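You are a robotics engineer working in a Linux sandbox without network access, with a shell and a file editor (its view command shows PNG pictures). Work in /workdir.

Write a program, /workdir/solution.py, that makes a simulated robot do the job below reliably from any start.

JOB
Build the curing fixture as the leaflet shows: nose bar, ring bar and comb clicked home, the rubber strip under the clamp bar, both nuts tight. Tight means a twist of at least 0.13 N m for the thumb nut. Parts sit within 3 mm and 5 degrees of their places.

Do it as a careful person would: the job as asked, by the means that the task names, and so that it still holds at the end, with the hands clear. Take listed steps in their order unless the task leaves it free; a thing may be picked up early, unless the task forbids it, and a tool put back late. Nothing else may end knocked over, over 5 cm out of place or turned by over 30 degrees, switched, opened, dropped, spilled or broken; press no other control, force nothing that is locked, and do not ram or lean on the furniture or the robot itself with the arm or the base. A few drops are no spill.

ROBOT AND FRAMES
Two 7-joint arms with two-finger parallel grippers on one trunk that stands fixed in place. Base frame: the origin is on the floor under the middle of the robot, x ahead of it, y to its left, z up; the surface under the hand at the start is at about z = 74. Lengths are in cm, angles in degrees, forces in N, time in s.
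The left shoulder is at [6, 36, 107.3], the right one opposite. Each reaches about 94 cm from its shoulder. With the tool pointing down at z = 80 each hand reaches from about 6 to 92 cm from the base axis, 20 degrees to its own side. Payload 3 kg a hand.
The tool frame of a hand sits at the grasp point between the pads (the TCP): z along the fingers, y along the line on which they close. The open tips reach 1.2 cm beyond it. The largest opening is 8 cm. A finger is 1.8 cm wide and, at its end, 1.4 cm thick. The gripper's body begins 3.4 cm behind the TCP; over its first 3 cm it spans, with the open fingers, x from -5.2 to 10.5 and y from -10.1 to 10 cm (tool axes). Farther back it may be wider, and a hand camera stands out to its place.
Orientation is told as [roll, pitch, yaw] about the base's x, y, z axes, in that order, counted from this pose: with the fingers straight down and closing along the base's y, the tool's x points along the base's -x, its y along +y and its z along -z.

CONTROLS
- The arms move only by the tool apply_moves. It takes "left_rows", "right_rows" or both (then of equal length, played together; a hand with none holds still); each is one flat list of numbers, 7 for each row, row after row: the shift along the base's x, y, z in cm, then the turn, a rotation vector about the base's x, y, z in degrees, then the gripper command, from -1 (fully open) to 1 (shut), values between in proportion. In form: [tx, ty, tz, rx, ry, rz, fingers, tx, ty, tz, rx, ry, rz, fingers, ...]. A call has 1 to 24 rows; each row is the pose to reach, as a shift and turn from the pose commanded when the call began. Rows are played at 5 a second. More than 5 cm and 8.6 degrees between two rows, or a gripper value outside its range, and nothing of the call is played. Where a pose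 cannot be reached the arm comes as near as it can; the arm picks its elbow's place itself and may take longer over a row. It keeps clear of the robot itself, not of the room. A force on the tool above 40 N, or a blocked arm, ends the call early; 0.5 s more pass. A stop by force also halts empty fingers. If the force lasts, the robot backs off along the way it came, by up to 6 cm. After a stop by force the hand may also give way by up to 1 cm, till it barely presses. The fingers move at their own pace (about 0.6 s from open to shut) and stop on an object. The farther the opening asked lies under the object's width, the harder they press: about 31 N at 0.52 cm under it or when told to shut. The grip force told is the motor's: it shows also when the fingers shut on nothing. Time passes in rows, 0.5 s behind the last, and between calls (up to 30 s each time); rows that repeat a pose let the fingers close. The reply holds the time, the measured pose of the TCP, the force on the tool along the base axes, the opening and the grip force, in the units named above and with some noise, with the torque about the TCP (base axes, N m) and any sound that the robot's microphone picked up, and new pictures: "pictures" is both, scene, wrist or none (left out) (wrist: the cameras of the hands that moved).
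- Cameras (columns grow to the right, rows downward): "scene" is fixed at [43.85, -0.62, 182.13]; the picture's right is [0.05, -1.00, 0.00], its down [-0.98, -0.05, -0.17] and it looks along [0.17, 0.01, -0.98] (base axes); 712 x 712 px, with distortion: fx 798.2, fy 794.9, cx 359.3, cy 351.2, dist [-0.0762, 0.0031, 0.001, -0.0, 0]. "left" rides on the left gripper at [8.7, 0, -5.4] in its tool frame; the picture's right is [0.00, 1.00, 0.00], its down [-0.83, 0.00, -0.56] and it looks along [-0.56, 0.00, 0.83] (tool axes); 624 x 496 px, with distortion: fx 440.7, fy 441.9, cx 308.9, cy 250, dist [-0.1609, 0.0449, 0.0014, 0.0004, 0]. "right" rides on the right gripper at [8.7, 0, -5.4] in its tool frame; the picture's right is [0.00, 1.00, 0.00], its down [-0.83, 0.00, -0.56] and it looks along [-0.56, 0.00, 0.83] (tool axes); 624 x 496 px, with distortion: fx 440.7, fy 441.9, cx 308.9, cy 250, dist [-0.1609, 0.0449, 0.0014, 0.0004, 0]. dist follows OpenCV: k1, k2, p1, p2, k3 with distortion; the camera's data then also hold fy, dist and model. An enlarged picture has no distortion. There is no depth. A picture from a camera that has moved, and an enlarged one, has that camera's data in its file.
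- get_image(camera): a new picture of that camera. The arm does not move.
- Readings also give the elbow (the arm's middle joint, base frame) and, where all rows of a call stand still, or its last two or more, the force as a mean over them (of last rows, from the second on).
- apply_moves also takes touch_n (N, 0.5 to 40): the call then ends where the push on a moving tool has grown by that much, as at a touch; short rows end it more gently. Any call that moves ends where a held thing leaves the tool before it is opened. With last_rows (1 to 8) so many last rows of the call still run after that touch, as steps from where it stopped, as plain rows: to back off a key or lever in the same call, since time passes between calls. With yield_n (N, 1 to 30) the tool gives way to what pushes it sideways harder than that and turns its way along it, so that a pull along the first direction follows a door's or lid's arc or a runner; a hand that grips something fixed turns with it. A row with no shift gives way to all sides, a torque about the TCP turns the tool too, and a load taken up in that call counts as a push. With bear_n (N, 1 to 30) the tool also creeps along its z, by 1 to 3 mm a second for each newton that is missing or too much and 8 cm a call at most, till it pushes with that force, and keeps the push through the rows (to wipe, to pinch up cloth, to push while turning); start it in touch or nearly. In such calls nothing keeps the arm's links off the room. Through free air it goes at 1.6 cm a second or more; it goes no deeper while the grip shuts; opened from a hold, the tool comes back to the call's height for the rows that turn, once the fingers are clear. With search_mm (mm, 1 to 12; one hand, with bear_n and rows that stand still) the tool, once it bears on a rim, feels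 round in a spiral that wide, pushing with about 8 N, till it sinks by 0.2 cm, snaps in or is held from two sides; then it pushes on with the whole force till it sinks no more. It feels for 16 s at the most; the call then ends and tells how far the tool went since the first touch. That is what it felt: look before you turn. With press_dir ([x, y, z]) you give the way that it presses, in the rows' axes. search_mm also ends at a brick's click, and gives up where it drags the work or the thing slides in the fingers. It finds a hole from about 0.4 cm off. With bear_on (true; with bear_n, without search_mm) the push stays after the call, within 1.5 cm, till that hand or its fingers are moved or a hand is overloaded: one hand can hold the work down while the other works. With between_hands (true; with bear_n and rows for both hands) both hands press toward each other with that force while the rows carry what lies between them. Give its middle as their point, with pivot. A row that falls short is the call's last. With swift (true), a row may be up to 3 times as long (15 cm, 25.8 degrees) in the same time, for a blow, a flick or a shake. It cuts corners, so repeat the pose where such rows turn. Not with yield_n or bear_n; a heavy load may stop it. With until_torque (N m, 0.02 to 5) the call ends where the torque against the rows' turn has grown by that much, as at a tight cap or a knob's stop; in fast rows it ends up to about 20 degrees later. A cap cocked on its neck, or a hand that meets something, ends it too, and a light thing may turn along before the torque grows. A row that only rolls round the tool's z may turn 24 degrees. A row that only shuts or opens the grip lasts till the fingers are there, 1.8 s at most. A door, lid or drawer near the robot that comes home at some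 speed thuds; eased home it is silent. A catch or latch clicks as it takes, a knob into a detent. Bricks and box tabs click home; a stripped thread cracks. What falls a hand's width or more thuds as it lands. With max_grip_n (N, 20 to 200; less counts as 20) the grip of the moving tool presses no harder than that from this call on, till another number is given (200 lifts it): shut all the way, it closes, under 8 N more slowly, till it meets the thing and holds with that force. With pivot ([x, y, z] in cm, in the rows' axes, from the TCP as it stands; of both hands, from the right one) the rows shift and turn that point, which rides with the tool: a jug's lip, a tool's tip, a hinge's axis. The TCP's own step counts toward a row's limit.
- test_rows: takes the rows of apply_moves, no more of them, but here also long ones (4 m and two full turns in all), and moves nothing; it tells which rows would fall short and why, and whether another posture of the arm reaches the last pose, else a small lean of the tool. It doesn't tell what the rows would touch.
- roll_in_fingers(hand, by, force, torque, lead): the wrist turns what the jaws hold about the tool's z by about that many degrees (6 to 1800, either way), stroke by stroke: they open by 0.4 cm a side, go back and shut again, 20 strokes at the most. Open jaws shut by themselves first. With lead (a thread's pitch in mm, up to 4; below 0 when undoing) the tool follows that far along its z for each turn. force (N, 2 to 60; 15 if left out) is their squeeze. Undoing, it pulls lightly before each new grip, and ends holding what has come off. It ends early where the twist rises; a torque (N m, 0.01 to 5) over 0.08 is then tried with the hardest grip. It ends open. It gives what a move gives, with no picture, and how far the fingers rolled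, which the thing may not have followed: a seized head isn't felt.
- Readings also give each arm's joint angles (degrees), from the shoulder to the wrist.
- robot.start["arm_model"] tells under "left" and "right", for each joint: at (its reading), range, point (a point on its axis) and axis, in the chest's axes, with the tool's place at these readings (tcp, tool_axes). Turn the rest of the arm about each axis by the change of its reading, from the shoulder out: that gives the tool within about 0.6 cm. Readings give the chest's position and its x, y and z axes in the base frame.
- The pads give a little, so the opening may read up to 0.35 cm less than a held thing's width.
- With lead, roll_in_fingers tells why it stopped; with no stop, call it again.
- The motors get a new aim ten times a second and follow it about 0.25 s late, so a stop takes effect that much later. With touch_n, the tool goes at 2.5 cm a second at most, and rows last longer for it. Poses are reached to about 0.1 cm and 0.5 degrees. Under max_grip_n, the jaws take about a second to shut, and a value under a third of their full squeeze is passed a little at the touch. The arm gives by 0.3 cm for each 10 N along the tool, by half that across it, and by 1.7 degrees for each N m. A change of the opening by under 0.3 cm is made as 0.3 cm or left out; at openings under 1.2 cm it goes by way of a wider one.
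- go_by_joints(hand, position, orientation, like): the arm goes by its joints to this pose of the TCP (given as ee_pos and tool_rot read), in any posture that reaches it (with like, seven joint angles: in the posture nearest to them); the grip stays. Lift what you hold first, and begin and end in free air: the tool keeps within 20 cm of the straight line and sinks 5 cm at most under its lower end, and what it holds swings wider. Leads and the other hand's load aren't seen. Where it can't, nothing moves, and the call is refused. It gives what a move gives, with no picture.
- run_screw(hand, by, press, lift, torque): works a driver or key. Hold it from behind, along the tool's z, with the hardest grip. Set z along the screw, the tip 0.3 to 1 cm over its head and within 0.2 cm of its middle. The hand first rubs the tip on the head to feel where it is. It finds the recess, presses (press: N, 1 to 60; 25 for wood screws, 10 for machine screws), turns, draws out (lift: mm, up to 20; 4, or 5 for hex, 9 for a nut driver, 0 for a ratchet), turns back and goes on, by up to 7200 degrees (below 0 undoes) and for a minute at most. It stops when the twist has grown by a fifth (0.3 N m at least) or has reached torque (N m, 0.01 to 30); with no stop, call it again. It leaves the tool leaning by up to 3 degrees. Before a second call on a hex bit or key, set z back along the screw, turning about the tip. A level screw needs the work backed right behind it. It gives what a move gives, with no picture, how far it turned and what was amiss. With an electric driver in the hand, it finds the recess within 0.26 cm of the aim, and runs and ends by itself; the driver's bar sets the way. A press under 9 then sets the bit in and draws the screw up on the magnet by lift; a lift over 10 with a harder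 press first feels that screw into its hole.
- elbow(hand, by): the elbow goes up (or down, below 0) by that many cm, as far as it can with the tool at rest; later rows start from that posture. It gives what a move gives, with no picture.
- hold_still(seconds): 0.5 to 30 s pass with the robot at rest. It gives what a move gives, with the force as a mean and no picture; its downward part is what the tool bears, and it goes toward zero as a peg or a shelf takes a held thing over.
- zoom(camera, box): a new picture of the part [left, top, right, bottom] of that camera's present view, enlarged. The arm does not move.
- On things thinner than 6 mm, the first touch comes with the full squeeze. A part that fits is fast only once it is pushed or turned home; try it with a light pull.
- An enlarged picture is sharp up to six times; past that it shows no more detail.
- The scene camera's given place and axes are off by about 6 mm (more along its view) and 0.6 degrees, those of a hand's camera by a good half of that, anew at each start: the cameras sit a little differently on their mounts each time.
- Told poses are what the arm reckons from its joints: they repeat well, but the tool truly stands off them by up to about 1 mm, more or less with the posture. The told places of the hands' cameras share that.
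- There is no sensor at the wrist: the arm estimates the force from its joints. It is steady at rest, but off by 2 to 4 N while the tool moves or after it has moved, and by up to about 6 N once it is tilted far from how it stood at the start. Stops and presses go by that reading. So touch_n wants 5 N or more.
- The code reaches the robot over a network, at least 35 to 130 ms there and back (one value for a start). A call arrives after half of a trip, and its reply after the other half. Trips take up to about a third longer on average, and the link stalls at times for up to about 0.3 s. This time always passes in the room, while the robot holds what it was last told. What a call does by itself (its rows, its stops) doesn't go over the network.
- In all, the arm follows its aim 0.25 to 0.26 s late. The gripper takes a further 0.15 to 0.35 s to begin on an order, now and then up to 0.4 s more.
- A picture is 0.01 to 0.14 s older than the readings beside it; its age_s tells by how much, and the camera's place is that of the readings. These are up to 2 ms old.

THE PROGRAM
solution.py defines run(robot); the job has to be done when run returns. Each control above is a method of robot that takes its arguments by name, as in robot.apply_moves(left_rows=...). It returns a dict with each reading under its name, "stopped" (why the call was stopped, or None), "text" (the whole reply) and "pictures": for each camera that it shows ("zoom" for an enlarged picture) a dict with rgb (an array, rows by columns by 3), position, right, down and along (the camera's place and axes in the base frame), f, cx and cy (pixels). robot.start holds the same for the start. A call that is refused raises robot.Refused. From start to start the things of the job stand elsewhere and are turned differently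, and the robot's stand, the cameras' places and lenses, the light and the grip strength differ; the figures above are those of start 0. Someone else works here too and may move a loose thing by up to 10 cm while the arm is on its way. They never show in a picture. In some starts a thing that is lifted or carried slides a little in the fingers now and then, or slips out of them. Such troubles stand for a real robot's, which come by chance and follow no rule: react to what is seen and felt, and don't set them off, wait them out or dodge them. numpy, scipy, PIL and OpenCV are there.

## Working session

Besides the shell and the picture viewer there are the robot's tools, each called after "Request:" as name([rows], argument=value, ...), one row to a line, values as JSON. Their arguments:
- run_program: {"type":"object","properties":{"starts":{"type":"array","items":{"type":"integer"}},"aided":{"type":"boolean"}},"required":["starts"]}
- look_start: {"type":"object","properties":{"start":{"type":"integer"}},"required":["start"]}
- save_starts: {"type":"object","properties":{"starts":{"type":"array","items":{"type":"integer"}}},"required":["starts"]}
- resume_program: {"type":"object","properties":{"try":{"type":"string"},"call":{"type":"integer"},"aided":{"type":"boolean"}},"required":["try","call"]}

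Start 0 reads:
time: 0.0
left_ee_pos: [57.63, 30.85, 106.71]
left_tool_rot: [0.0, 0.0, 0.0]
left_force: [0.0, 0.0, 0.0]
left_wrist_torque: [0.0, 0.0, 0.0]
left_width: 8.0
left_grasp_force: 0.0
left_joint angles: [3.9, -4.6, 1.8, 124.5, 0.2, 60.1, 5.6]
left_elbow: [11.71, 35.41, 139.51]
right_ee_pos: [51.27, -24.1, 107.05]
right_tool_rot: [0.0, -0.1, 0.1]
right_force: [0.0, 0.0, 0.0]
right_wrist_torque: [0.0, 0.0, 0.0]
right_width: 8.0
right_grasp_force: 0.0
right_joint angles: [7.1, -13.6, 7.2, 133.8, 2.0, 59.7, 13.1]
right_elbow: [6.41, -34.92, 139.89]
chest position: [-0.01, -0.0, 107.28]
chest axes: [[1.0, 0.0004, 0.0], [-0.0004, 1.0, 0.0], [0.0, 0.0, 1.0]]
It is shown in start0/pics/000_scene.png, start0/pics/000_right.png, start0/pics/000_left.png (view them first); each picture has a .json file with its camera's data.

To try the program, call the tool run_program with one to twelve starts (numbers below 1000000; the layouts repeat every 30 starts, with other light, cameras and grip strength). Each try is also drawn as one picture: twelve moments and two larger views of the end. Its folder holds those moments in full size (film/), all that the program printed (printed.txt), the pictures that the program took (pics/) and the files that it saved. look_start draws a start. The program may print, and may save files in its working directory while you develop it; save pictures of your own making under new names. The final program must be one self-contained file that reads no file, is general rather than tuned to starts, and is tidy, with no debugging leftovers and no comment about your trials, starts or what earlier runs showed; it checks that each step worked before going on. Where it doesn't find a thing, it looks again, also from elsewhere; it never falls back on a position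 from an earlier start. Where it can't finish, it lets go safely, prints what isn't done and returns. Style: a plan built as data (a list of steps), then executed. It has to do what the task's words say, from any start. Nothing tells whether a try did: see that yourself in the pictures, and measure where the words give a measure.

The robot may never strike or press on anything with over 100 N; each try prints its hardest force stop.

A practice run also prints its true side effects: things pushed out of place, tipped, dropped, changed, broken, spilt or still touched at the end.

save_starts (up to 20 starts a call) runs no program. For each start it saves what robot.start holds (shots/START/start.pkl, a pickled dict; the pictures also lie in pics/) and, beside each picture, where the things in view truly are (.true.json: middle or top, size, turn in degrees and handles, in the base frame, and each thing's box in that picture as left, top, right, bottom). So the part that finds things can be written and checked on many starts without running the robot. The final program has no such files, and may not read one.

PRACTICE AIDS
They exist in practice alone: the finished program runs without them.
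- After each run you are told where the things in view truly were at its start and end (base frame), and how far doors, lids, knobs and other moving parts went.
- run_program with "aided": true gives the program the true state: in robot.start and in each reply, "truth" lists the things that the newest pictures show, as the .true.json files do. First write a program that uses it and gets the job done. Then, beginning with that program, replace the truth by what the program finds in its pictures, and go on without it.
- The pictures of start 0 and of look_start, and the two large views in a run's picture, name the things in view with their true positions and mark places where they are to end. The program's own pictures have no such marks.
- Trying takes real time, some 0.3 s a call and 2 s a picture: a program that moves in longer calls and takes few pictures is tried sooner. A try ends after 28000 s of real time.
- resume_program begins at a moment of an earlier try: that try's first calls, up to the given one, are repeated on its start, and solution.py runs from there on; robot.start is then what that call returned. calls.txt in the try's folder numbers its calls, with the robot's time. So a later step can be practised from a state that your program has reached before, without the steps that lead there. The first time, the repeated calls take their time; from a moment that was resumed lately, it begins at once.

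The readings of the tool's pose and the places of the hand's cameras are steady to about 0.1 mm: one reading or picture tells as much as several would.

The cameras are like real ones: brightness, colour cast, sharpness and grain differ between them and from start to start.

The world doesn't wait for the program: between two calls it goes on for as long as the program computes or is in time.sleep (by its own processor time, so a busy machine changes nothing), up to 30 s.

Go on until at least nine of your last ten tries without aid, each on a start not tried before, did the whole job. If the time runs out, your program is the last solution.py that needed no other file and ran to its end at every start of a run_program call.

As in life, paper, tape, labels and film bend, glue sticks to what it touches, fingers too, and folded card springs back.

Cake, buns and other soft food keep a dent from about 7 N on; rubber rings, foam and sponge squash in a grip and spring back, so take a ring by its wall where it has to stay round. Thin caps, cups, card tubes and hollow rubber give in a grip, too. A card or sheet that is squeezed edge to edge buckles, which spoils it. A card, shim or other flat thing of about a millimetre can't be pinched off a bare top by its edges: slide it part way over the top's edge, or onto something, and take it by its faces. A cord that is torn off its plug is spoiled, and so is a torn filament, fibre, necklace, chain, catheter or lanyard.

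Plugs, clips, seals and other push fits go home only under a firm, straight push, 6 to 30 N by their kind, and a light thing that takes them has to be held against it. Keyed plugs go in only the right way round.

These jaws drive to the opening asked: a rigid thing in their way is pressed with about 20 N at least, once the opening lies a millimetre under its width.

```bash
cd /workdir; ls -laR . | head -100; cat start0/pics/*.json
```

```text
.:
total 16
drwxr-xr-x  4 agent agent 4096 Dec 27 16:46 .
drwxr-xr-x 22 root  root  4096 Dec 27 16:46 ..
drwxr-xr-x  2 agent agent 4096 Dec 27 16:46 pics
drwxr-xr-x  3 agent agent 4096 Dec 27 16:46 start0

./pics:
total 8
drwxr-xr-x 2 agent agent 4096 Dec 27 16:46 .
drwxr-xr-x 4 agent agent 4096 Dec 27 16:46 ..

./start0:
total 12
drwxr-xr-x 3 agent agent 4096 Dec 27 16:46 .
drwxr-xr-x 4 agent agent 4096 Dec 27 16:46 ..
drwxr-xr-x 2 agent agent 4096 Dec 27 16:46 pics

./start0/pics:
total 1360
drwxr-xr-x 2 agent agent   4096 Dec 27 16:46 .
drwxr-xr-x 3 agent agent   4096 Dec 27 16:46 ..
-rw-r--r-- 1 agent agent    271 Jan  1  1970 000_left.json
-rw-r--r-- 1 agent agent 335973 Jan  1  1970 000_left.png
-rw-r--r-- 1 agent agent    270 Jan  1  1970 000_right.json
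-rw-r--r-- 1 agent agent 351240 Jan  1  1970 000_right.png
-rw-r--r-- 1 agent agent    271 Jan  1  1970 000_scene.json
-rw-r--r-- 1 agent agent 677781 Jan  1  1970 000_scene.png
{"position": [48.98, 30.79, 112.12], "right": [-0.0012, 1.0, 0.0004], "down": [0.8266, 0.0008, 0.5629], "along": [0.5629, 0.0011, -0.8266], "f": 440.7, "cx": 308.9, "cy": 250.0, "fy": 441.9, "dist": [-0.1609, 0.0449, 0.0014, 0.0004, 0], "model": "radial", "age_s": 0.049}{"position": [42.66, -24.08, 112.37], "right": [-0.0014, 1.0, 0.0009], "down": [0.826, 0.0007, 0.5636], "along": [0.5636, 0.0015, -0.826], "f": 440.7, "cx": 308.9, "cy": 250.0, "fy": 441.9, "dist": [-0.1609, 0.0449, 0.0014, 0.0004, 0], "model": "radial", "age_s": 0.026}{"position": [43.85, -0.62, 182.13], "right": [0.0499, -0.9988, 0.0], "down": [-0.9835, -0.0491, -0.1743], "along": [0.1741, 0.0087, -0.9847], "f": 798.2, "cx": 359.3, "cy": 351.2, "fy": 794.9, "dist": [-0.0762, 0.0031, 0.001, -0.0, 0], "model": "radial", "age_s": 0.092}
```

View /workdir/start0/pics/000_scene.png

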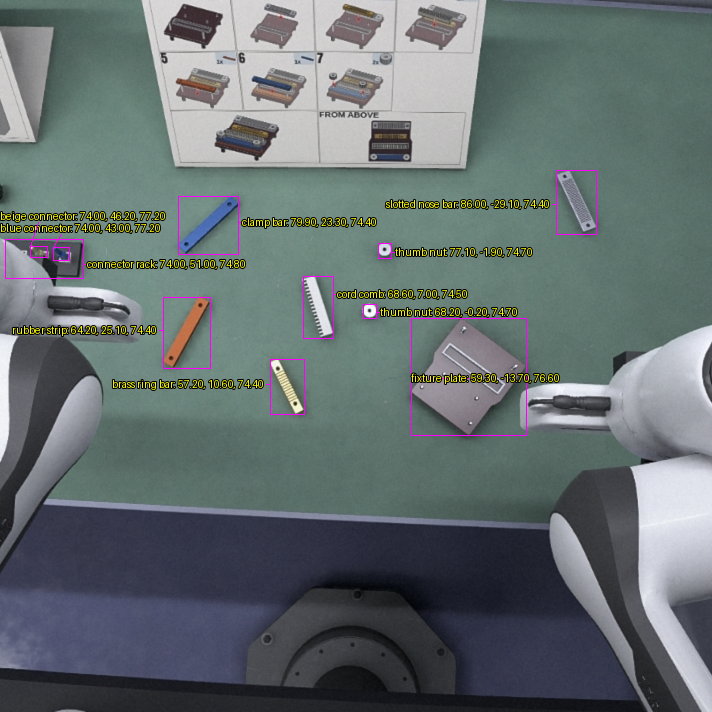

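View /workdir/start0/pics/000_right.png

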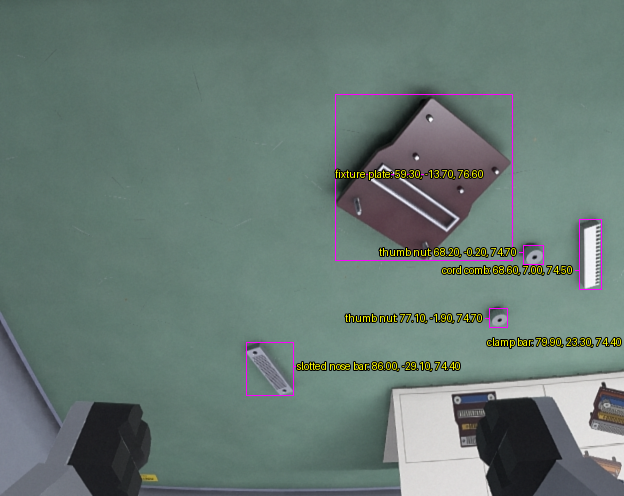

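View /workdir/start0/pics/000_left.png

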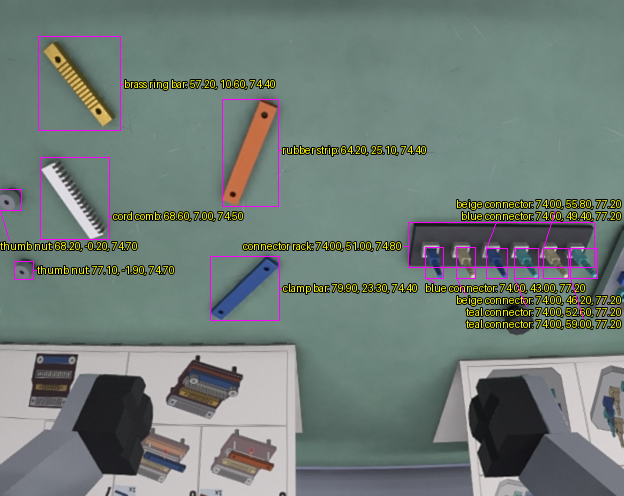

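Request:
save_starts(starts=[0,1,2,3,4,5,6,7,8,9,10,11,12,13,14,15,16,17,18,19])

```text
shots/0: start.pkl, pics/000_scene.true.json, pics/000_right.true.json, pics/000_left.true.json
shots/1: start.pkl, pics/000_scene.true.json, pics/000_right.true.json, pics/000_left.true.json
shots/2: start.pkl, pics/000_scene.true.json, pics/000_right.true.json, pics/000_left.true.json
shots/3: start.pkl, pics/000_scene.true.json, pics/000_right.true.json, pics/000_left.true.json
shots/4: start.pkl, pics/000_scene.true.json, pics/000_right.true.json, pics/000_left.true.json
shots/5: start.pkl, pics/000_scene.true.json, pics/000_right.true.json, pics/000_left.true.json
shots/6: start.pkl, pics/000_scene.true.json, pics/000_right.true.json, pics/000_left.true.json
shots/7: start.pkl, pics/000_scene.true.json, pics/000_right.true.json, pics/000_left.true.json
shots/8: start.pkl, pics/000_scene.true.json, pics/000_right.true.json, pics/000_left.true.json
shots/9: start.pkl, pics/000_scene.true.json, pics/000_right.true.json, pics/000_left.true.json
shots/10: start.pkl, pics/000_scene.true.json, pics/000_right.true.json, pics/000_left.true.json
shots/11: start.pkl, pics/000_scene.true.json, pics/000_right.true.json, pics/000_left.true.json
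shots/12: start.pkl, pics/000_scene.true.json, pics/000_right.true.json, pics/000_left.true.json
shots/13: start.pkl, pics/000_scene.true.json, pics/000_right.true.json, pics/000_left.true.json
shots/14: start.pkl, pics/000_scene.true.json, pics/000_right.true.json, pics/000_left.true.json
shots/15: start.pkl, pics/000_scene.true.json, pics/000_right.true.json, pics/000_left.true.json
shots/16: start.pkl, pics/000_scene.true.json, pics/000_right.true.json, pics/000_left.true.json
shots/17: start.pkl, pics/000_scene.true.json, pics/000_right.true.json, pics/000_left.true.json
shots/18: start.pkl, pics/000_scene.true.json, pics/000_right.true.json, pics/000_left.true.json
shots/19: start.pkl, pics/000_scene.true.json, pics/000_right.true.json, pics/000_left.true.json
```

```bash
cd /workdir; nproc; free -g; python3 -c "import cv2, scipy, numpy, sys; print(cv2.__version__, scipy.__version__, numpy.__version__, sys.version)"; pip list 2>/dev/null | head -60
```

```text
2
               total        used        free      shared  buff/cache   available
Mem:               3           0           3           0           0           3
Swap:              0           0           0
4.12.0 1.16.1 2.3.5 3.13.15 (main, Aug  5 2026, 12:25:43) [GCC 15.3.0]
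```

```bash
cd /workdir; ls -R shots/0; python3 -c "
import pickle, json
d=pickle.load(open('shots/0/start.pkl','rb'))
for k,v in d.items():
    if k=='pictures':
        for c,p in v.items(): print(c,{a:(b if a!='rgb' else b.shape) for a,b in p.items()})
    else: print(k,':',v)
print(open('shots/0/pics/000_scene.true.json').read())
"
```

```text
shots/0:
pics
start.pkl

shots/0/pics:
000_left.json
000_left.png
000_left.true.json
000_right.json
000_right.png
000_right.true.json
000_scene.json
000_scene.png
000_scene.true.json
stopped : None
text : time: 0.0
left_ee_pos: [57.63, 30.85, 106.71]
left_tool_rot: [0.0, 0.0, 0.0]
left_force: [0.0, 0.0, 0.0]
left_wrist_torque: [0.0, 0.0, 0.0]
left_width: 8.0
left_grasp_force: 0.0
left_joint angles: [3.9, -4.6, 1.8, 124.5, 0.2, 60.1, 5.6]
left_elbow: [11.71, 35.41, 139.51]
right_ee_pos: [51.27, -24.1, 107.05]
right_tool_rot: [0.0, -0.1, 0.1]
right_force: [0.0, 0.0, 0.0]
right_wrist_torque: [0.0, 0.0, 0.0]
right_width: 8.0
right_grasp_force: 0.0
right_joint angles: [7.1, -13.6, 7.2, 133.8, 2.0, 59.7, 13.1]
right_elbow: [6.41, -34.92, 139.89]
chest position: [-0.01, -0.0, 107.28]
chest axes: [[1.0, 0.0004, 0.0], [-0.0004, 1.0, 0.0], [0.0, 0.0, 1.0]]
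time : 0.0
left_ee_pos : [57.63, 30.85, 106.71]
left_tool_rot : [0.0, 0.0, 0.0]
left_force : [0.0, 0.0, 0.0]
left_wrist_torque : [0.0, 0.0, 0.0]
left_width : 8.0
left_grasp_force : 0.0
left_joint angles : [3.9, -4.6, 1.8, 124.5, 0.2, 60.1, 5.6]
left_elbow : [11.71, 35.41, 139.51]
right_ee_pos : [51.27, -24.1, 107.05]
right_tool_rot : [0.0, -0.1, 0.1]
right_force : [0.0, 0.0, 0.0]
right_wrist_torque : [0.0, 0.0, 0.0]
right_width : 8.0
right_grasp_force : 0.0
right_joint angles : [7.1, -13.6, 7.2, 133.8, 2.0, 59.7, 13.1]
right_elbow : [6.41, -34.92, 139.89]
chest position : [-0.01, -0.0, 107.28]
chest axes : [[1.0, 0.0004, 0.0], [-0.0004, 1.0, 0.0], [0.0, 0.0, 1.0]]
scene {'position': array([ 43.85,  -0.62, 182.13]), 'right': array([ 0.0499, -0.9988,  0.    ]), 'down': array([-0.9835, -0.0491, -0.1743]), 'along': array([ 0.1741,  0.0087, -0.9847]), 'f': 798.2, 'cx': 359.3, 'cy': 351.2, 'fy': 794.9, 'dist': array([-0.0762,  0.0031,  0.001 , -0.    ,  0.    ]), 'model': 'radial', 'age_s': 0.092, 'rgb': (712, 712, 3)}
right {'position': array([ 42.66, -24.08, 112.37]), 'right': array([-1.4e-03,  1.0e+00,  9.0e-04]), 'down': array([8.260e-01, 7.000e-04, 5.636e-01]), 'along': array([ 0.5636,  0.0015, -0.826 ]), 'f': 440.7, 'cx': 308.9, 'cy': 250.0, 'fy': 441.9, 'dist': array([-0.1609,  0.0449,  0.0014,  0.0004,  0.    ]), 'model': 'radial', 'age_s': 0.026, 'rgb': (496, 624, 3)}
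left {'position': array([ 48.98,  30.79, 112.12]), 'right': array([-1.2e-03,  1.0e+00,  4.0e-04]), 'down': array([8.266e-01, 8.000e-04, 5.629e-01]), 'along': array([ 0.5629,  0.0011, -0.8266]), 'f': 440.7, 'cx': 308.9, 'cy': 250.0, 'fy': 441.9, 'dist': array([-0.1609,  0.0449,  0.0014,  0.0004,  0.    ]), 'model': 'radial', 'age_s': 0.049, 'rgb': (496, 624, 3)}
arm_model : {'left': {'at': [3.87, -4.55, 1.8, 124.5, 0.15, 60.06, 5.61], 'range': [[-164.0, 164.0], [-99.0, 99.0], [-164.0, 164.0], [6.0, 174.0], [-164.0, 164.0], [-33.0, 179.0], [-209.0, 119.0]], 'point': [[6.0, 36.0, 0.0], [6.0, 36.0, 0.0], [3.5, 36.17, 31.5], [11.68, 35.36, 32.15], [48.89, 31.69, 20.13], [48.89, 31.69, 20.13], [57.65, 30.84, 9.43]], 'axis': [[0.0, 0.0, -1.0], [0.0675, 0.9977, 0.0], [0.0792, -0.0054, -0.9968], [0.0987, 0.9951, 0.0025], [-0.8624, 0.0843, 0.4992], [0.0974, 0.9952, 0.0002], [0.0001, -0.0002, 1.0]], 'slides': [False, False, False, False, False, False, False], 'tcp': [57.65, 30.84, -0.57], 'tool_axes': [[-1.0, -0.0004, 0.0001], [-0.0004, 1.0, 0.0002], [-0.0001, 0.0002, -1.0]]}, 'right': {'at': [7.09, -13.63, 7.23, 133.77, 1.99, 59.71, 13.08], 'range': [[-164.0, 164.0], [-99.0, 99.0], [-164.0, 164.0], [6.0, 174.0], [-164.0, 164.0], [-33.0, 179.0], [-209.0, 119.0]], 'point': [[6.0, -36.0, 0.0], [6.0, -36.0, 0.0], [-1.39, -36.92, 30.71], [6.38, -34.91, 32.64], [42.66, -26.15, 20.43], [42.66, -26.15, 20.43], [51.25, -24.15, 9.74]], 'axis': [[0.0, 0.0, 1.0], [-0.1235, 0.9924, 0.0], [-0.2339, -0.0291, 0.9718], [-0.2438, 0.9694, -0.0296], [0.8414, 0.1962, -0.5035], [-0.2269, 0.9739, 0.0004], [0.001, 0.0006, -1.0]], 'slides': [False, False, False, False, False, False, False], 'tcp': [51.26, -24.14, -0.26], 'tool_axes': [[-1.0, -0.0006, -0.001], [-0.0006, 1.0, 0.0006], [0.001, 0.0006, -1.0]]}}
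{"time_s": 0.0, "things": [{"name": "fixture plate", "centre": [59.3, -13.7, 76.6], "size": [11.0, 12.4, 5.2], "yaw": 55.0, "tilt": 0, "foot_top_z": [74.0, 79.1], "box": [411, 318, 526, 435]}, {"name": "rubber strip", "centre": [64.2, 25.1, 74.4], "size": [10.4, 1.6, 0.8], "yaw": 156.0, "tilt": 0, "foot_top_z": [74.0, 74.8], "box": [163, 297, 210, 368]}, {"name": "clamp bar", "centre": [79.9, 23.3, 74.4], "size": [10.4, 1.6, 0.8], "yaw": 138.0, "tilt": 0, "foot_top_z": [74.0, 74.8], "box": [178, 196, 238, 254]}, {"name": "slotted nose bar", "centre": [86.0, -29.1, 74.4], "size": [9.3, 2.0, 0.9], "yaw": 24.0, "tilt": 0, "foot_top_z": [74.0, 74.9], "box": [556, 170, 596, 234]}, {"name": "brass ring bar", "centre": [57.2, 10.6, 74.4], "size": [8.0, 1.2, 0.9], "yaw": 30.0, "tilt": 0, "foot_top_z": [74.0, 74.9], "box": [270, 359, 304, 414]}, {"name": "cord comb", "centre": [68.6, 7.0, 74.5], "size": [8.6, 1.1, 1.8], "yaw": -160.0, "tilt": 90, "foot_top_z": [74.0, 75.1], "box": [303, 276, 333, 338]}, {"name": "thumb nut", "centre": [77.1, -1.9, 74.7], "size": [1.9, 1.9, 1.4], "yaw": 120.0, "tilt": 0, "foot_top_z": [74.0, 75.4], "box": [378, 243, 391, 258]}, {"name": "thumb nut", "centre": [68.2, -0.2, 74.7], "size": [1.9, 1.9, 1.4], "yaw": 86.0, "tilt": 0, "foot_top_z": [74.0, 75.4], "box": [363, 304, 376, 318]}, {"name": "blue connector", "centre": [74.0, 43.0, 77.2], "size": [0.9, 0.7, 4.9], "yaw": -90.0, "tilt": 0, "foot_top_z": [74.8, 79.7], "box": [53, 247, 69, 260]}, {"name": "beige connector", "centre": [74.0, 46.2, 77.2], "size": [0.9, 0.7, 4.9], "yaw": -90.0, "tilt": 0, "foot_top_z": [74.8, 79.7], "box": [30, 246, 47, 257]}, {"name": "blue connector", "centre": [74.0, 49.4, 77.2], "size": [0.9, 0.7, 4.9], "yaw": -90.0, "tilt": 0, "foot_top_z": [74.8, 79.7]}, {"name":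 "teal connector", "centre": [74.0, 52.6, 77.2], "size": [0.9, 0.7, 4.9], "yaw": -90.0, "tilt": 0, "foot_top_z": [74.8, 79.7]}, {"name": "connector rack", "centre": [74.0, 51.0, 74.8], "size": [19.6, 5.0, 1.6], "yaw": -90.0, "tilt": 0, "foot_top_z": [74.0, 75.6], "box": [5, 239, 83, 278]}, {"name": "beige connector", "centre": [74.0, 55.8, 77.2], "size": [0.9, 0.7, 4.9], "yaw": -90.0, "tilt": 0, "foot_top_z": [74.8, 79.7]}, {"name": "teal connector", "centre": [74.0, 59.0, 77.2], "size": [0.9, 0.7, 4.9], "yaw": -90.0, "tilt": 0, "foot_top_z": [74.8, 79.7]}]}
```

```bash
cd /workdir; mkdir -p w; python3 -c "
from PIL import Image
for g in range(0,20,6):
    W=Image.new('RGB',(712*3,712*2))
    for i in range(6):
        if g+i<20:
            W.paste(Image.open(f'shots/{g+i}/pics/000_scene.png'),(712*(i%3),712*(i//3)))
    W.save(f'w/m{g}.png')
"
```

```text
(no output)
```

Request:
save_starts(starts=[20,21,22,23,24,25,26,27,28,29])

```text
shots/20: start.pkl, pics/000_scene.true.json, pics/000_right.true.json, pics/000_left.true.json
shots/21: start.pkl, pics/000_scene.true.json, pics/000_right.true.json, pics/000_left.true.json
shots/22: start.pkl, pics/000_scene.true.json, pics/000_right.true.json, pics/000_left.true.json
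shots/23: start.pkl, pics/000_scene.true.json, pics/000_right.true.json, pics/000_left.true.json
shots/24: start.pkl, pics/000_scene.true.json, pics/000_right.true.json, pics/000_left.true.json
shots/25: start.pkl, pics/000_scene.true.json, pics/000_right.true.json, pics/000_left.true.json
shots/26: start.pkl, pics/000_scene.true.json, pics/000_right.true.json, pics/000_left.true.json
shots/27: start.pkl, pics/000_scene.true.json, pics/000_right.true.json, pics/000_left.true.json
shots/28: start.pkl, pics/000_scene.true.json, pics/000_right.true.json, pics/000_left.true.json
shots/29: start.pkl, pics/000_scene.true.json, pics/000_right.true.json, pics/000_left.true.json
```

View /workdir/w/m0.png

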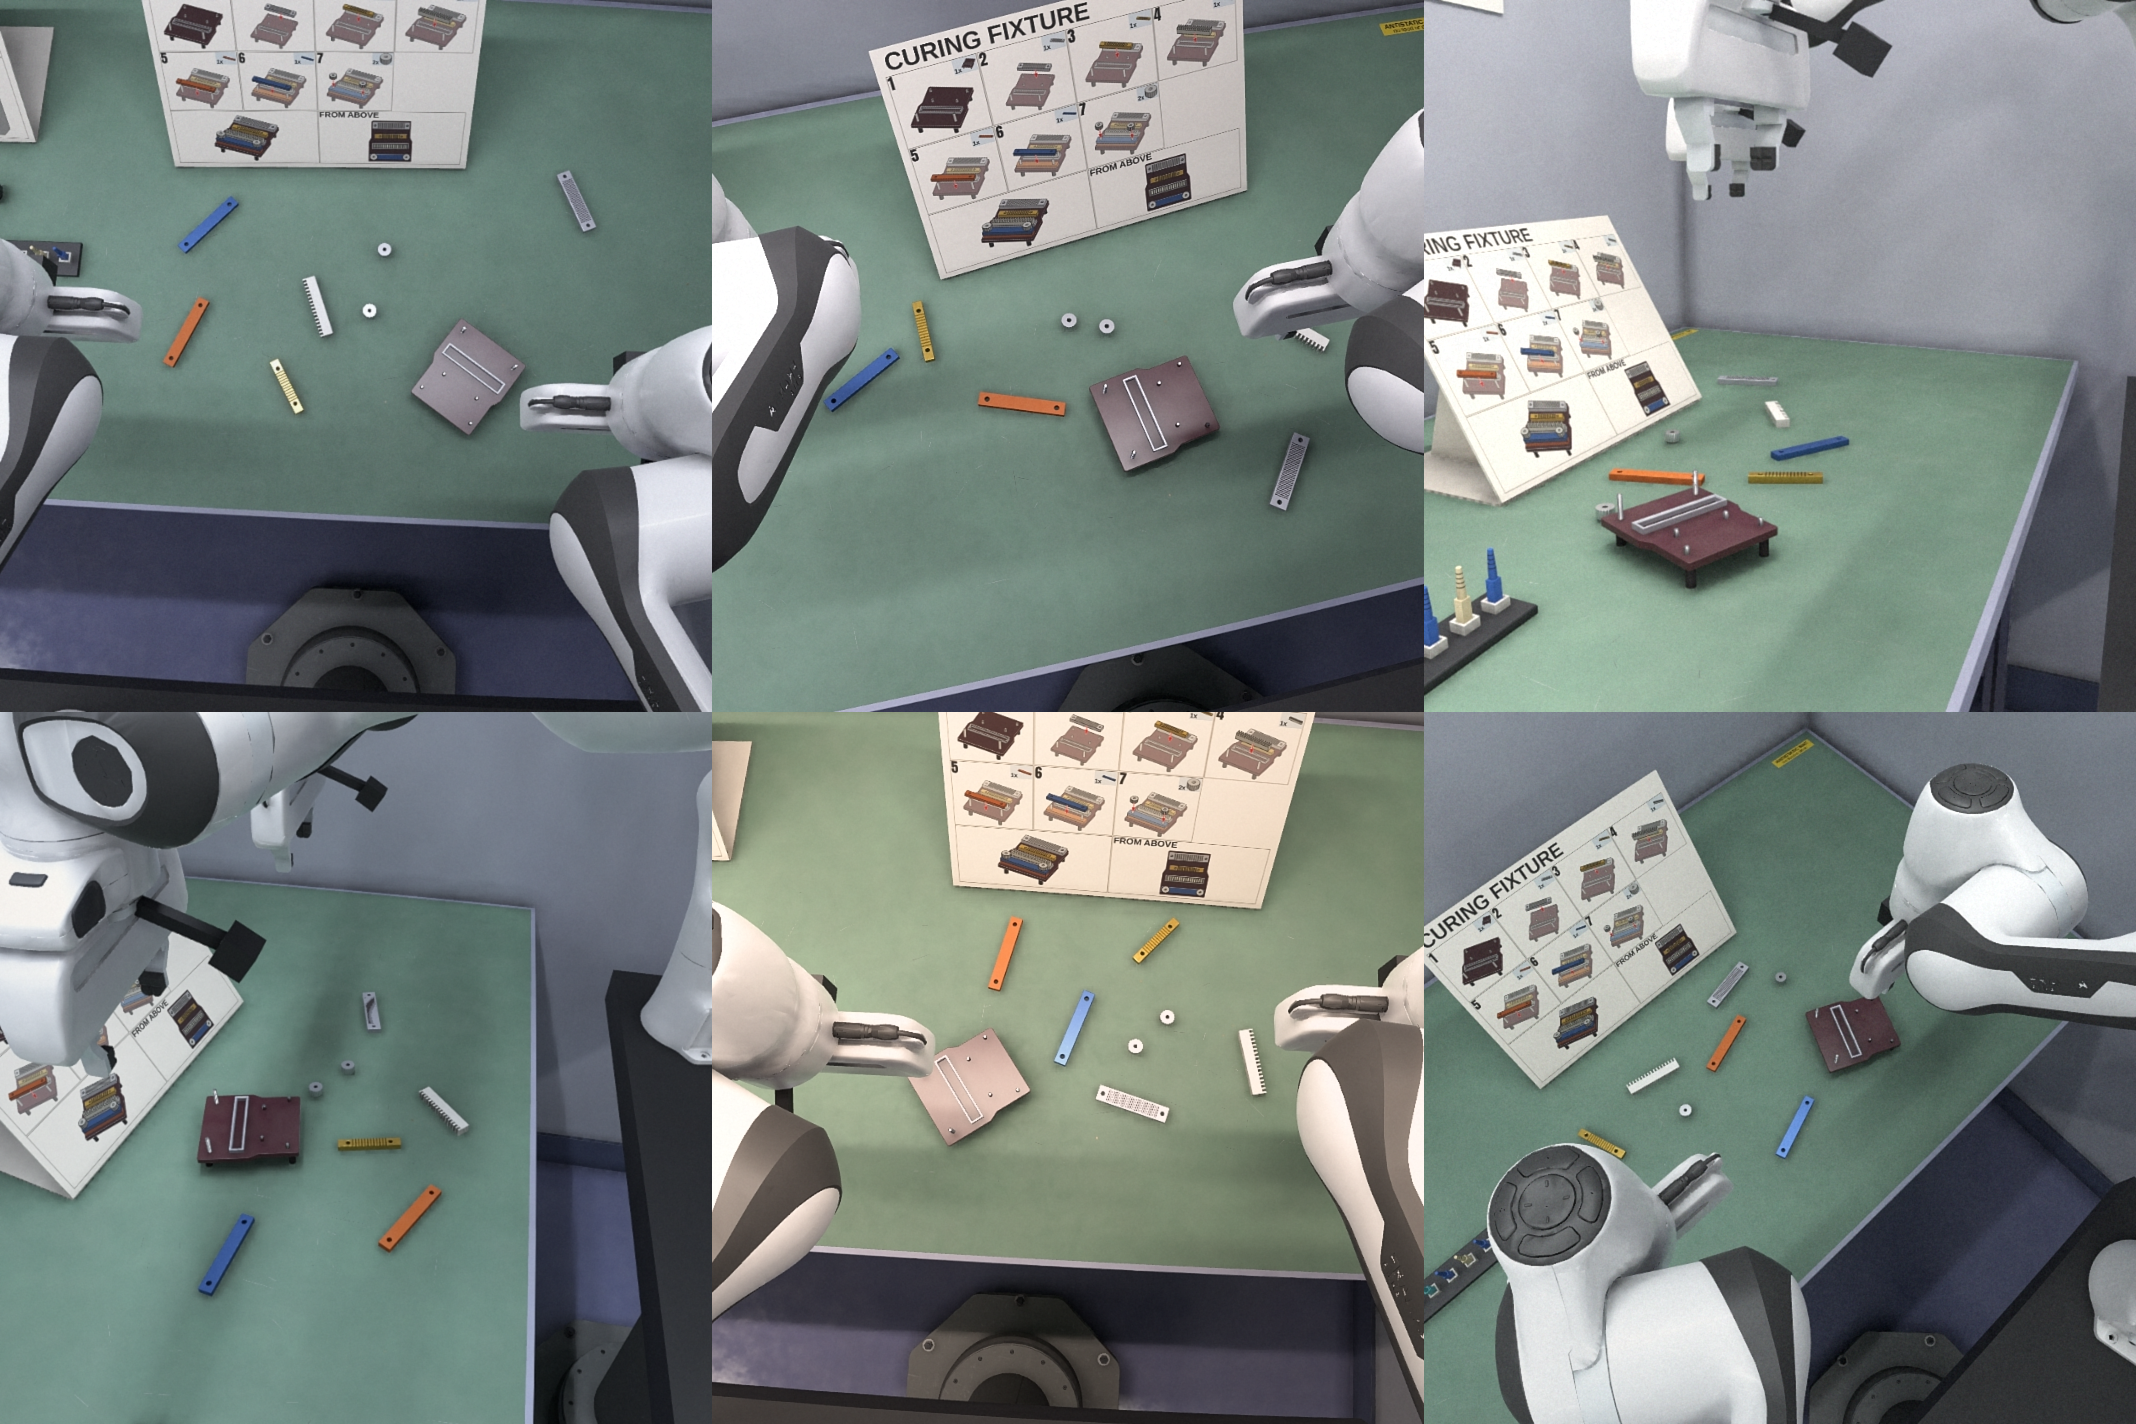

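```bash
cd /workdir; python3 -c "
import json,pickle
for s in range(30):
    th={}
    for c in ['scene','left','right']:
        for t in json.load(open(f'shots/{s}/pics/000_{c}.true.json'))['things']:
            th[(t['name'],tuple(t['centre']))]=t
    d=pickle.load(open(f'shots/{s}/start.pkl','rb'))
    print(s,d['left_ee_pos'],d['right_ee_pos'],d['chest position'], d['pictures']['scene']['position'])
    print('   ',' | '.join(f\"{t['name'].split()[-2]} {t['centre'][0]:.0f},{t['centre'][1]:.0f} y{t['yaw']:.0f} t{t['tilt']}\" if len(t['name'].split())>1 else t['name'] for t in th.values() if 'connector' not in t['name']))
"
```

```text
0 [57.63, 30.85, 106.71] [51.27, -24.1, 107.05] [-0.01, -0.0, 107.28] [ 43.85  -0.62 182.13]
    fixture 59,-14 y55 t0 | rubber 64,25 y156 t0 | clamp 80,23 y138 t0 | nose 86,-29 y24 t0 | ring 57,11 y30 t0 | cord 69,7 y-160 t90 | thumb 77,-2 y120 t0 | thumb 68,-0 y86 t0
1 [60.03, 33.7, 100.64] [49.19, -16.93, 102.26] [-0.01, 0.02, 107.28] [ 27.1   11.99 170.45]
    fixture 50,-3 y-170 t0 | rubber 55,12 y-110 t0 | clamp 62,30 y-60 t0 | nose 40,-17 y145 t0 | ring 67,22 y-177 t0 | cord 58,-23 y-135 t90 | thumb 64,4 y-137 t0 | thumb 62,-0 y53 t0 | holder 68,55 y-90 t0 | leaflet
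2 [43.52, 37.02, 108.34] [65.03, -1.33, 104.76] [-0.01, -0.0, 107.32] [ 17.52  89.2  107.56]
    fixture 51,32 y67 t0 | rubber 63,19 y14 t0 | clamp 51,4 y57 t0 | nose 71,-22 y-165 t0 | ring 50,14 y-157 t0 | cord 60,-7 y-55 t90 | thumb 62,30 y119 t0 | thumb 68,8 y-28 t0 | leaflet
3 [65.13, 19.63, 110.38] [63.24, -20.42, 105.99] [0.0, 0.0, 107.3] [ 40.93  54.57 141.25]
    fixture 66,-1 y103 t0 | rubber 44,8 y62 t0 | clamp 63,16 y81 t0 | nose 55,-29 y-75 t0 | ring 51,-2 y13 t0 | cord 42,-10 y134 t90 | thumb 56,-16 y85 t0 | thumb 60,-10 y15 t0 | leaflet
4 [53.29, 11.57, 106.0] [56.76, -35.41, 107.58] [0.03, 0.01, 107.3] [ 41.89 -10.86 169.32]
    fixture 56,4 y-145 t0 | rubber 75,0 y-13 t0 | clamp 65,-9 y-19 t0 | nose 55,-17 y-106 t0 | ring 78,-20 y-42 t0 | cord 62,-33 y13 t90 | thumb 63,-17 y-87 t0 | thumb 67,-21 y100 t0
5 [51.5, 8.79, 104.66] [58.01, -36.55, 100.08] [-0.03, 0.02, 107.31] [ 38.16   3.21 168.45]
    fixture 62,-34 y157 t0 | rubber 75,-18 y110 t0 | clamp 57,-17 y111 t0 | nose 83,-26 y103 t0 | ring 75,7 y20 t0 | cord 78,-6 y80 t90 | thumb 70,-6 y40 t0 | thumb 78,-33 y134 t0
6 [57.23, 22.18, 104.19] [52.78, -24.13, 105.9] [-0.01, -0.0, 107.32] [  3.11  65.29 122.42]
    fixture 63,-1 y-136 t0 | rubber 45,22 y71 t0 | clamp 60,13 y-6 t0 | nose 64,-17 y27 t0 | ring 40,1 y-139 t0 | cord 49,4 y-97 t90 | thumb 48,-24 y88 t0 | thumb 50,-18 y87 t0 | holder 68,50 y-90 t0 | leaflet
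7 [53.81, 28.4, 100.02] [51.47, -13.61, 107.1] [-0.02, -0.02, 107.31] [ 20.69  10.36 169.8 ]
    fixture 60,2 y178 t0 | rubber 63,31 y21 t0 | clamp 46,10 y-14 t0 | nose 57,-25 y115 t0 | ring 69,14 y-102 t0 | cord 38,2 y-37 t90 | thumb 58,-14 y147 t0 | thumb 52,-11 y-93 t0 | holder 68,60 y-90 t0 | leaflet
8 [58.79, 31.15, 110.01] [54.32, -20.07, 104.74] [-0.0, 0.02, 107.28] [ 45.31  -5.23 175.98]
    fixture 59,-2 y156 t0 | rubber 60,18 y-51 t0 | clamp 82,5 y79 t0 | nose 75,-4 y167 t0 | ring 77,21 y-23 t0 | cord 77,-17 y3 t90 | thumb 76,5 y-9 t0 | thumb 70,12 y-52 t0
9 [50.92, 16.18, 107.74] [48.36, -24.13, 104.28] [0.01, -0.0, 107.31] [ 14.89  80.85 150.36]
    fixture 74,1 y-111 t0 | rubber 72,19 y136 t0 | clamp 67,-14 y-14 t0 | nose 55,4 y-72 t0 | ring 62,4 y-86 t0 | cord 76,-25 y-171 t90 | thumb 88,-23 y20 t0 | thumb 64,-18 y87 t0
10 [61.22, 28.34, 106.37] [49.69, -21.79, 103.73] [-0.01, -0.01, 107.31] [ 42.51  -5.77 170.22]
    fixture 69,-2 y92 t0 | rubber 66,22 y-166 t0 | clamp 59,-6 y105 t0 | nose 65,-23 y-65 t0 | ring 70,12 y47 t0 | cord 48,1 y19 t90 | thumb 58,-22 y-52 t0 | thumb 77,9 y81 t0 | holder 78,50 y-90 t0
11 [59.07, 15.54, 109.79] [49.12, -36.56, 102.28] [0.01, 0.01, 107.29] [ 20.37  -7.74 168.53]
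    fixture 49,-18 y-99 t0 | rubber 62,5 y-3 t0 | clamp 63,-9 y62 t0 | nose 69,-36 y-124 t0 | ring 55,11 y137 t0 | cord 50,-44 y53 t90 | thumb 63,-20 y-175 t0 | thumb 74,-21 y62 t0 | holder 74,40 y-90 t0
12 [49.86, 16.83, 105.48] [60.21, -29.93, 101.7] [-0.01, 0.0, 107.29] [ 19.45 -64.28 129.79]
    fixture 57,-10 y-107 t0 | rubber 56,6 y159 t0 | clamp 71,10 y80 t0 | nose 72,-23 y-16 t0 | ring 59,-1 y-179 t0 | cord 71,-11 y-96 t90 | thumb 66,-34 y-25 t0 | thumb 77,-30 y-95 t0 | leaflet
13 [63.79, 17.83, 103.58] [49.05, -25.64, 108.12] [0.01, 0.0, 107.31] [ 40.14 -10.12 175.52]
    fixture 67,-7 y125 t0 | rubber 58,10 y138 t0 | clamp 40,-0 y12 t0 | nose 56,-40 y96 t0 | ring 52,-7 y127 t0 | cord 50,-34 y100 t90 | thumb 59,-21 y-51 t0 | thumb 65,-18 y-11 t0 | holder 74,40 y-90 t0
14 [56.87, 22.24, 102.88] [60.65, -26.37, 103.04] [-0.01, -0.0, 107.32] [ 32.58  -4.13 171.5 ]
    fixture 70,-4 y-70 t0 | rubber 62,23 y7 t0 | clamp 76,16 y-82 t0 | nose 48,-24 y-104 t0 | ring 58,13 y-124 t0 | cord 51,-2 y16 t90 | thumb 59,-31 y-59 t0 | thumb 71,-18 y-166 t0 | holder 78,50 y-90 t0
15 [57.89, 12.83, 108.64] [60.03, -32.79, 103.63] [0.0, -0.01, 107.3] [ 48.9   -7.85 170.83]
    fixture 71,-21 y-2 t0 | rubber 56,0 y10 t0 | clamp 77,13 y131 t0 | nose 78,-34 y74 t0 | ring 76,-3 y-127 t0 | cord 67,-32 y-40 t90 | thumb 73,-11 y-162 t0 | thumb 52,-30 y-165 t0
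16 [52.19, 23.3, 109.41] [50.79, -30.85, 109.14] [0.03, -0.01, 107.3] [ 28.28  -5.45 169.33]
    fixture 62,-8 y153 t0 | rubber 54,21 y58 t0 | clamp 66,20 y-111 t0 | nose 40,-18 y30 t0 | ring 64,7 y-9 t0 | cord 52,-26 y-30 t90 | thumb 68,-31 y163 t0 | thumb 57,-20 y-83 t0
17 [54.09, 34.82, 101.3] [48.57, -16.53, 110.07] [-0.01, 0.02, 107.32] [ 32.23   1.36 173.46]
    fixture 61,3 y-176 t0 | rubber 58,19 y28 t0 | clamp 63,26 y10 t0 | nose 43,22 y-147 t0 | ring 41,8 y-75 t0 | cord 53,-11 y-13 t90 | thumb 62,-9 y-65 t0 | thumb 52,1 y78 t0 | holder 68,60 y-90 t0 | leaflet
18 [50.83, 32.01, 101.52] [58.66, -13.61, 108.17] [0.01, -0.02, 107.3] [ 49.64  79.84 134.38]
    fixture 60,5 y62 t0 | rubber 60,28 y126 t0 | clamp 75,26 y157 t0 | nose 46,1 y77 t0 | ring 63,19 y-161 t0 | cord 55,-13 y19 t90 | thumb 44,18 y-77 t0 | thumb 63,-17 y-161 t0 | leaflet
19 [59.2, 30.1, 101.47] [62.14, -23.17, 101.67] [-0.01, -0.0, 107.31] [ 34.62   2.89 173.78]
    fixture 78,-4 y-75 t0 | rubber 57,0 y114 t0 | clamp 80,14 y-139 t0 | nose 80,-24 y-147 t0 | ring 65,9 y77 t0 | cord 58,-14 y-66 t90 | thumb 64,-22 y-80 t0 | thumb 66,-7 y-33 t0 | holder 84,50 y-90 t0
20 [64.67, 25.4, 107.25] [54.31, -16.64, 108.08] [0.0, 0.01, 107.3] [ 44.99   1.94 176.62]
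    fixture 63,-3 y-70 t0 | rubber 68,-20 y45 t0 | clamp 72,14 y54 t0 | nose 79,-19 y-134 t0 | ring 51,0 y-102 t0 | cord 81,-6 y59 t90 | thumb 74,1 y-154 t0 | thumb 80,4 y-85 t0 | leaflet
21 [43.96, 26.48, 100.44] [58.97, -23.94, 109.4] [-0.01, 0.0, 107.29] [ 46.59  -0.92 176.27]
    fixture 63,-4 y108 t0 | rubber 64,12 y2 t0 | clamp 76,12 y-80 t0 | nose 65,-28 y-149 t0 | ring 68,20 y-135 t0 | cord 78,-16 y133 t90 | thumb 75,-6 y7 t0 | thumb 67,-15 y-77 t0
22 [51.24, 20.42, 106.98] [45.66, -27.49, 108.72] [-0.01, -0.01, 107.3] [ 17.04  61.87 138.61]
    fixture 47,-19 y-102 t0 | rubber 59,-16 y-107 t0 | clamp 36,-1 y56 t0 | nose 58,9 y-98 t0 | ring 55,21 y54 t0 | cord 50,2 y-69 t90 | thumb 45,-6 y49 t0 | thumb 60,-2 y151 t0 | holder 68,45 y-90 t0
23 [51.01, 29.46, 110.08] [58.1, -11.89, 107.06] [-0.0, 0.01, 107.31] [ -4.53  56.24 138.96]
    fixture 47,-1 y-95 t0 | rubber 54,16 y167 t0 | clamp 66,27 y91 t0 | nose 60,-16 y5 t0 | ring 43,14 y-56 t0 | cord 59,6 y-39 t90 | thumb 68,-8 y95 t0 | thumb 60,-5 y59 t0 | leaflet
24 [56.97, 36.34, 104.46] [58.38, -16.91, 107.62] [0.01, 0.0, 107.32] [  4.98  59.67 138.52]
    fixture 46,0 y47 t0 | rubber 68,1 y87 t0 | clamp 70,31 y39 t0 | nose 54,-13 y-154 t0 | ring 54,16 y16 t0 | cord 59,-20 y-162 t90 | thumb 57,1 y96 t0 | thumb 42,-13 y-116 t0 | holder 68,55 y-90 t0
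25 [53.19, 10.28, 105.06] [51.1, -36.57, 109.78] [-0.01, 0.0, 107.31] [ 10.99 -53.49 147.72]
    fixture 50,-17 y-14 t0 | rubber 66,-11 y179 t0 | clamp 57,-3 y-168 t0 | nose 64,-31 y54 t0 | ring 66,7 y70 t0 | cord 53,8 y-144 t90 | thumb 48,-36 y177 t0 | thumb 59,-15 y-147 t0
26 [45.31, 29.11, 103.55] [58.79, -20.03, 109.74] [0.0, 0.0, 107.3] [ 40.99   4.31 170.75]
    fixture 68,1 y-90 t0 | rubber 73,25 y64 t0 | clamp 81,25 y119 t0 | nose 46,-0 y119 t0 | ring 79,8 y-63 t0 | cord 66,-18 y52 t90 | thumb 66,14 y172 t0 | thumb 66,-11 y-119 t0
27 [56.98, 14.14, 106.43] [49.49, -25.98, 101.84] [-0.0, 0.01, 107.28] [ 36.23  -4.84 173.14]
    fixture 62,-3 y38 t0 | rubber 39,0 y-27 t0 | clamp 68,10 y-8 t0 | nose 43,10 y-19 t0 | ring 43,-9 y22 t0 | cord 50,-3 y-92 t90 | thumb 68,-21 y93 t0 | thumb 50,-26 y-116 t0 | leaflet
28 [57.25, 19.58, 104.64] [65.64, -22.07, 101.84] [-0.01, -0.01, 107.31] [  8.5  -56.99 132.2 ]
    fixture 57,-0 y105 t0 | rubber 45,18 y-94 t0 | clamp 72,13 y57 t0 | nose 45,-12 y158 t0 | ring 72,5 y179 t0 | cord 48,-23 y85 t90 | thumb 72,-10 y157 t0 | thumb 61,-15 y-11 t0 | leaflet
29 [40.59, 6.49, 107.37] [55.43, -30.35, 101.01] [-0.01, -0.01, 107.29] [ 13.91  81.47 158.74]
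    fixture 61,-8 y-164 t0 | rubber 52,8 y-94 t0 | clamp 41,6 y24 t0 | nose 38,-25 y1 t0 | ring 43,-13 y-64 t0 | cord 48,-30 y101 t90 | thumb 64,-28 y-145 t0 | thumb 55,-22 y-100 t0 | leaflet
```

```bash
cd /workdir; cat > solution.py <<'EOF'
import numpy as np
from PIL import Image
def run(robot):
    s = robot.start
    print(s.get('truth'))
    boxes = {'all':[150,0,550,290],'a':[165,20,345,200],'b':[330,0,510,180],'c':[250,180,370,270],'d':[400,130,520,220],'e':[180,70,300,160],'f':[370,10,530,110],'g':[200,120,440,230]}
    for k,b in boxes.items():
        r = robot.zoom(camera='scene', box=b)
        p = r['pictures']['zoom']
        print(k, {a:(v if a!='rgb' else v.shape) for a,v in p.items()})
        Image.fromarray(p['rgb']).save(f'z_{k}.png')
    print(r['text'])
EOF
```

```text
(no output)
```

Request:
run_program(starts=[1], aided=true)

```text
start 1: the program ran to its end; ended at 3 s after 8 calls; force stops 0; side effects: none; picture: runs/003_start1/film.png
truly, at the start (base frame, cm): fixture plate middle [50.5, -3.4, 76.6], turned -170.0 degrees; rubber strip middle [55.1, 11.7, 74.4], turned -110.0 degrees; clamp bar middle [62.2, 30.1, 74.4], turned -60.0 degrees; slotted nose bar middle [40.4, -17.4, 74.4], turned 145.0 degrees; brass ring bar middle [66.8, 21.8, 74.4], turned -177.0 degrees; cord comb middle [57.5, -23.4, 74.5], turned -135.0 degrees; thumb nut middle [64.2, 4.0, 74.7], turned -137.0 degrees; thumb nut middle [62.4, -0.4, 74.7], turned 53.0 degrees; blue connector middle [59.0, 43.0, 77.2], turned -90.0 degrees; beige connector middle [59.0, 46.2, 77.2], turned -90.0 degrees; blue connector middle [59.0, 49.4, 77.2], turned -90.0 degrees; teal connector middle [59.0, 52.6, 77.2], turned -90.0 degrees;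 connector rack middle [59.0, 51.0, 74.8], turned -90.0 degrees; beige connector middle [59.0, 55.8, 77.2], turned -90.0 degrees; holder knob middle [68.5, 55.0, 75.4], turned -90.0 degrees; leaflet middle [85.1, -1.2, 87.3], turned -84.0 degrees
truly, at the end (base frame, cm): fixture plate middle [50.5, -3.4, 76.6], turned -170.0 degrees; rubber strip middle [55.1, 11.7, 74.4], turned -110.0 degrees; clamp bar middle [62.2, 30.1, 74.4], turned -60.0 degrees; slotted nose bar middle [40.4, -17.4, 74.4], turned 145.0 degrees; brass ring bar middle [66.8, 21.8, 74.4], turned -177.0 degrees; cord comb middle [57.5, -23.4, 74.5], turned -135.0 degrees; thumb nut middle [64.2, 4.0, 74.7], turned -137.0 degrees; thumb nut middle [62.4, -0.4, 74.7], turned 53.0 degrees; blue connector middle [59.0, 43.0, 77.2], turned -90.0 degrees; beige connector middle [59.0, 46.2, 77.2], turned -90.0 degrees; blue connector middle [59.0, 49.4, 77.2], turned -90.0 degrees; teal connector middle [59.0, 52.6, 77.2], turned -90.0 degrees; connector rack middle [59.0, 51.0, 74.8], turned -90.0 degrees; beige connector middle [59.0, 55.8, 77.2], turned -90.0 degrees; holder knob middle [68.5, 55.0, 75.4], turned -90.0 degrees; leaflet middle [85.1, -1.2, 87.3], turned -84.0 degrees
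entre': [59.0, 55.8, 77.2], 'size': [0.9, 0.7, 4.9], 'yaw': -90.0, 'tilt': 0, 'foot_top_z': [74.8, 79.7]}, {'name': 'holder knob', 'centre': [68.5, 55.0, 75.4], 'size': [3.2, 3.2, 2.8], 'yaw': -90.0, 'tilt': 0, 'foot_top_z': [74.0, 76.8]}, {'name': 'leaflet', 'centre': [85.1, -1.2, 87.3], 'size': [42.0, 19.3, 26.5], 'yaw': -84.0, 'tilt': 0, 'foot_top_z': [74.0, 100.5]}]
all {'position': array([ 27.1 ,  11.99, 170.45]), 'right': array([-0.2109, -0.9775,  0.    ]), 'down': array([-0.9223,  0.199 , -0.3314]), 'along': array([ 0.324 , -0.0699, -0.9435]), 'f': 1445.6, 'cx': 372.6, 'cy': 653.8, 'age_s': 0.07, 'rgb': (712, 712, 3)}
a {'position': array([ 27.1 ,  11.99, 170.45]), 'right': array([-0.2109, -0.9775,  0.    ]), 'down': array([-0.9223,  0.199 , -0.3314]), 'along': array([ 0.324 , -0.0699, -0.9435]), 'f': 3162.5, 'cx': 760.9, 'cy': 1293.1, 'age_s': 0.081, 'rgb': (712, 712, 3)}
b {'position': array([ 27.1 ,  11.99, 170.45]), 'right': array([-0.2109, -0.9775,  0.    ]), 'down': array([-0.9223,  0.199 , -0.3314]), 'along': array([ 0.324 , -0.0699, -0.9435]), 'f': 3162.5, 'cx': 119.8, 'cy': 1370.7, 'age_s': 0.062, 'rgb': (712, 712, 3)}
c {'position': array([ 27.1 ,  11.99, 170.45]), 'right': array([-0.2109, -0.9775,  0.    ]), 'down': array([-0.9223,  0.199 , -0.3314]), 'along': array([ 0.324 , -0.0699, -0.9435]), 'f': 4891.0, 'cx': 648.6, 'cy': 1107.0, 'age_s': 0.054, 'rgb': (712, 712, 3)}
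d {'position': array([ 27.1 ,  11.99, 170.45]), 'right': array([-0.2109, -0.9775,  0.    ]), 'down': array([-0.9223,  0.199 , -0.3314]), 'along': array([ 0.324 , -0.0699, -0.9435]), 'f': 4860.4, 'cx': -239.3, 'cy': 1401.1, 'age_s': 0.035, 'rgb': (712, 712, 3)}
e {'position': array([ 27.1 ,  11.99, 170.45]), 'right': array([-0.2109, -0.9775,  0.    ]), 'down': array([-0.9223,  0.199 , -0.3314]), 'along': array([ 0.324 , -0.0699, -0.9435]), 'f': 4830.1, 'cx': 1059.3, 'cy': 1753.1, 'age_s': 0.066, 'rgb': (712, 712, 3)}
f {'position': array([ 27.1 ,  11.99, 170.45]), 'right': array([-0.2109, -0.9775,  0.    ]), 'down': array([-0.9223,  0.199 , -0.3314]), 'along': array([ 0.324 , -0.0699, -0.9435]), 'f': 3619.5, 'cx': -47.3, 'cy': 1637.0, 'age_s': 0.088, 'rgb': (712, 712, 3)}
g {'position': array([ 27.1 ,  11.99, 170.45]), 'right': array([-0.2109, -0.9775,  0.    ]), 'down': array([-0.9223,  0.199 , -0.3314]), 'along': array([ 0.324 , -0.0699, -0.9435]), 'f': 2437.0, 'cx': 472.8, 'cy': 880.1, 'age_s': 0.069, 'rgb': (712, 712, 3)}
2.94 times; it has an f, cx and cy of its own
```

```bash
cd /workdir; ls -R runs/003_start1 | head -50; cat runs/003_start1/calls.txt; python3 -c "
from PIL import Image
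W=Image.new('RGB',(712*2,712*2))
for i,k in enumerate('cdef'):
    W.paste(Image.open(f'runs/003_start1/z_{k}.png'),(712*(i%2),712*(i//2)))
W.save('w/a.png')
W=Image.new('RGB',(712*2,712))
for i,k in enumerate(['all','g']):
    W.paste(Image.open(f'runs/003_start1/z_{k}.png'),(712*(i%2),712*(i//2)))
W.save('w/b.png')
"
```

```text
runs/003_start1:
calls.txt
film
film.png
pics
printed.txt
solution.py
z_a.png
z_all.png
z_b.png
z_c.png
z_d.png
z_e.png
z_f.png
z_g.png

runs/003_start1/film:
00_0s.png
01_0s.png
02_0s.png
03_0s.png
04_0s.png
05_0s.png
06_3s.png
07_3s.png
08_3s.png
09_3s.png
10_3s.png
11_3s.png

runs/003_start1/pics:
000_left.json
000_left.png
000_right.json
000_right.png
000_scene.json
000_scene.png
001_zoom.json
001_zoom.png
002_zoom.json
002_zoom.png
003_zoom.json
003_zoom.png
004_zoom.json
004_zoom.png
005_zoom.json
005_zoom.png
006_zoom.json
006_zoom.png
007_zoom.json
1 0.1 s zoom
2 0.5 s zoom
3 0.9 s zoom
4 1.3 s zoom
5 1.7 s zoom
6 2.1 s zoom
7 2.5 s zoom
8 2.9 s zoom
```

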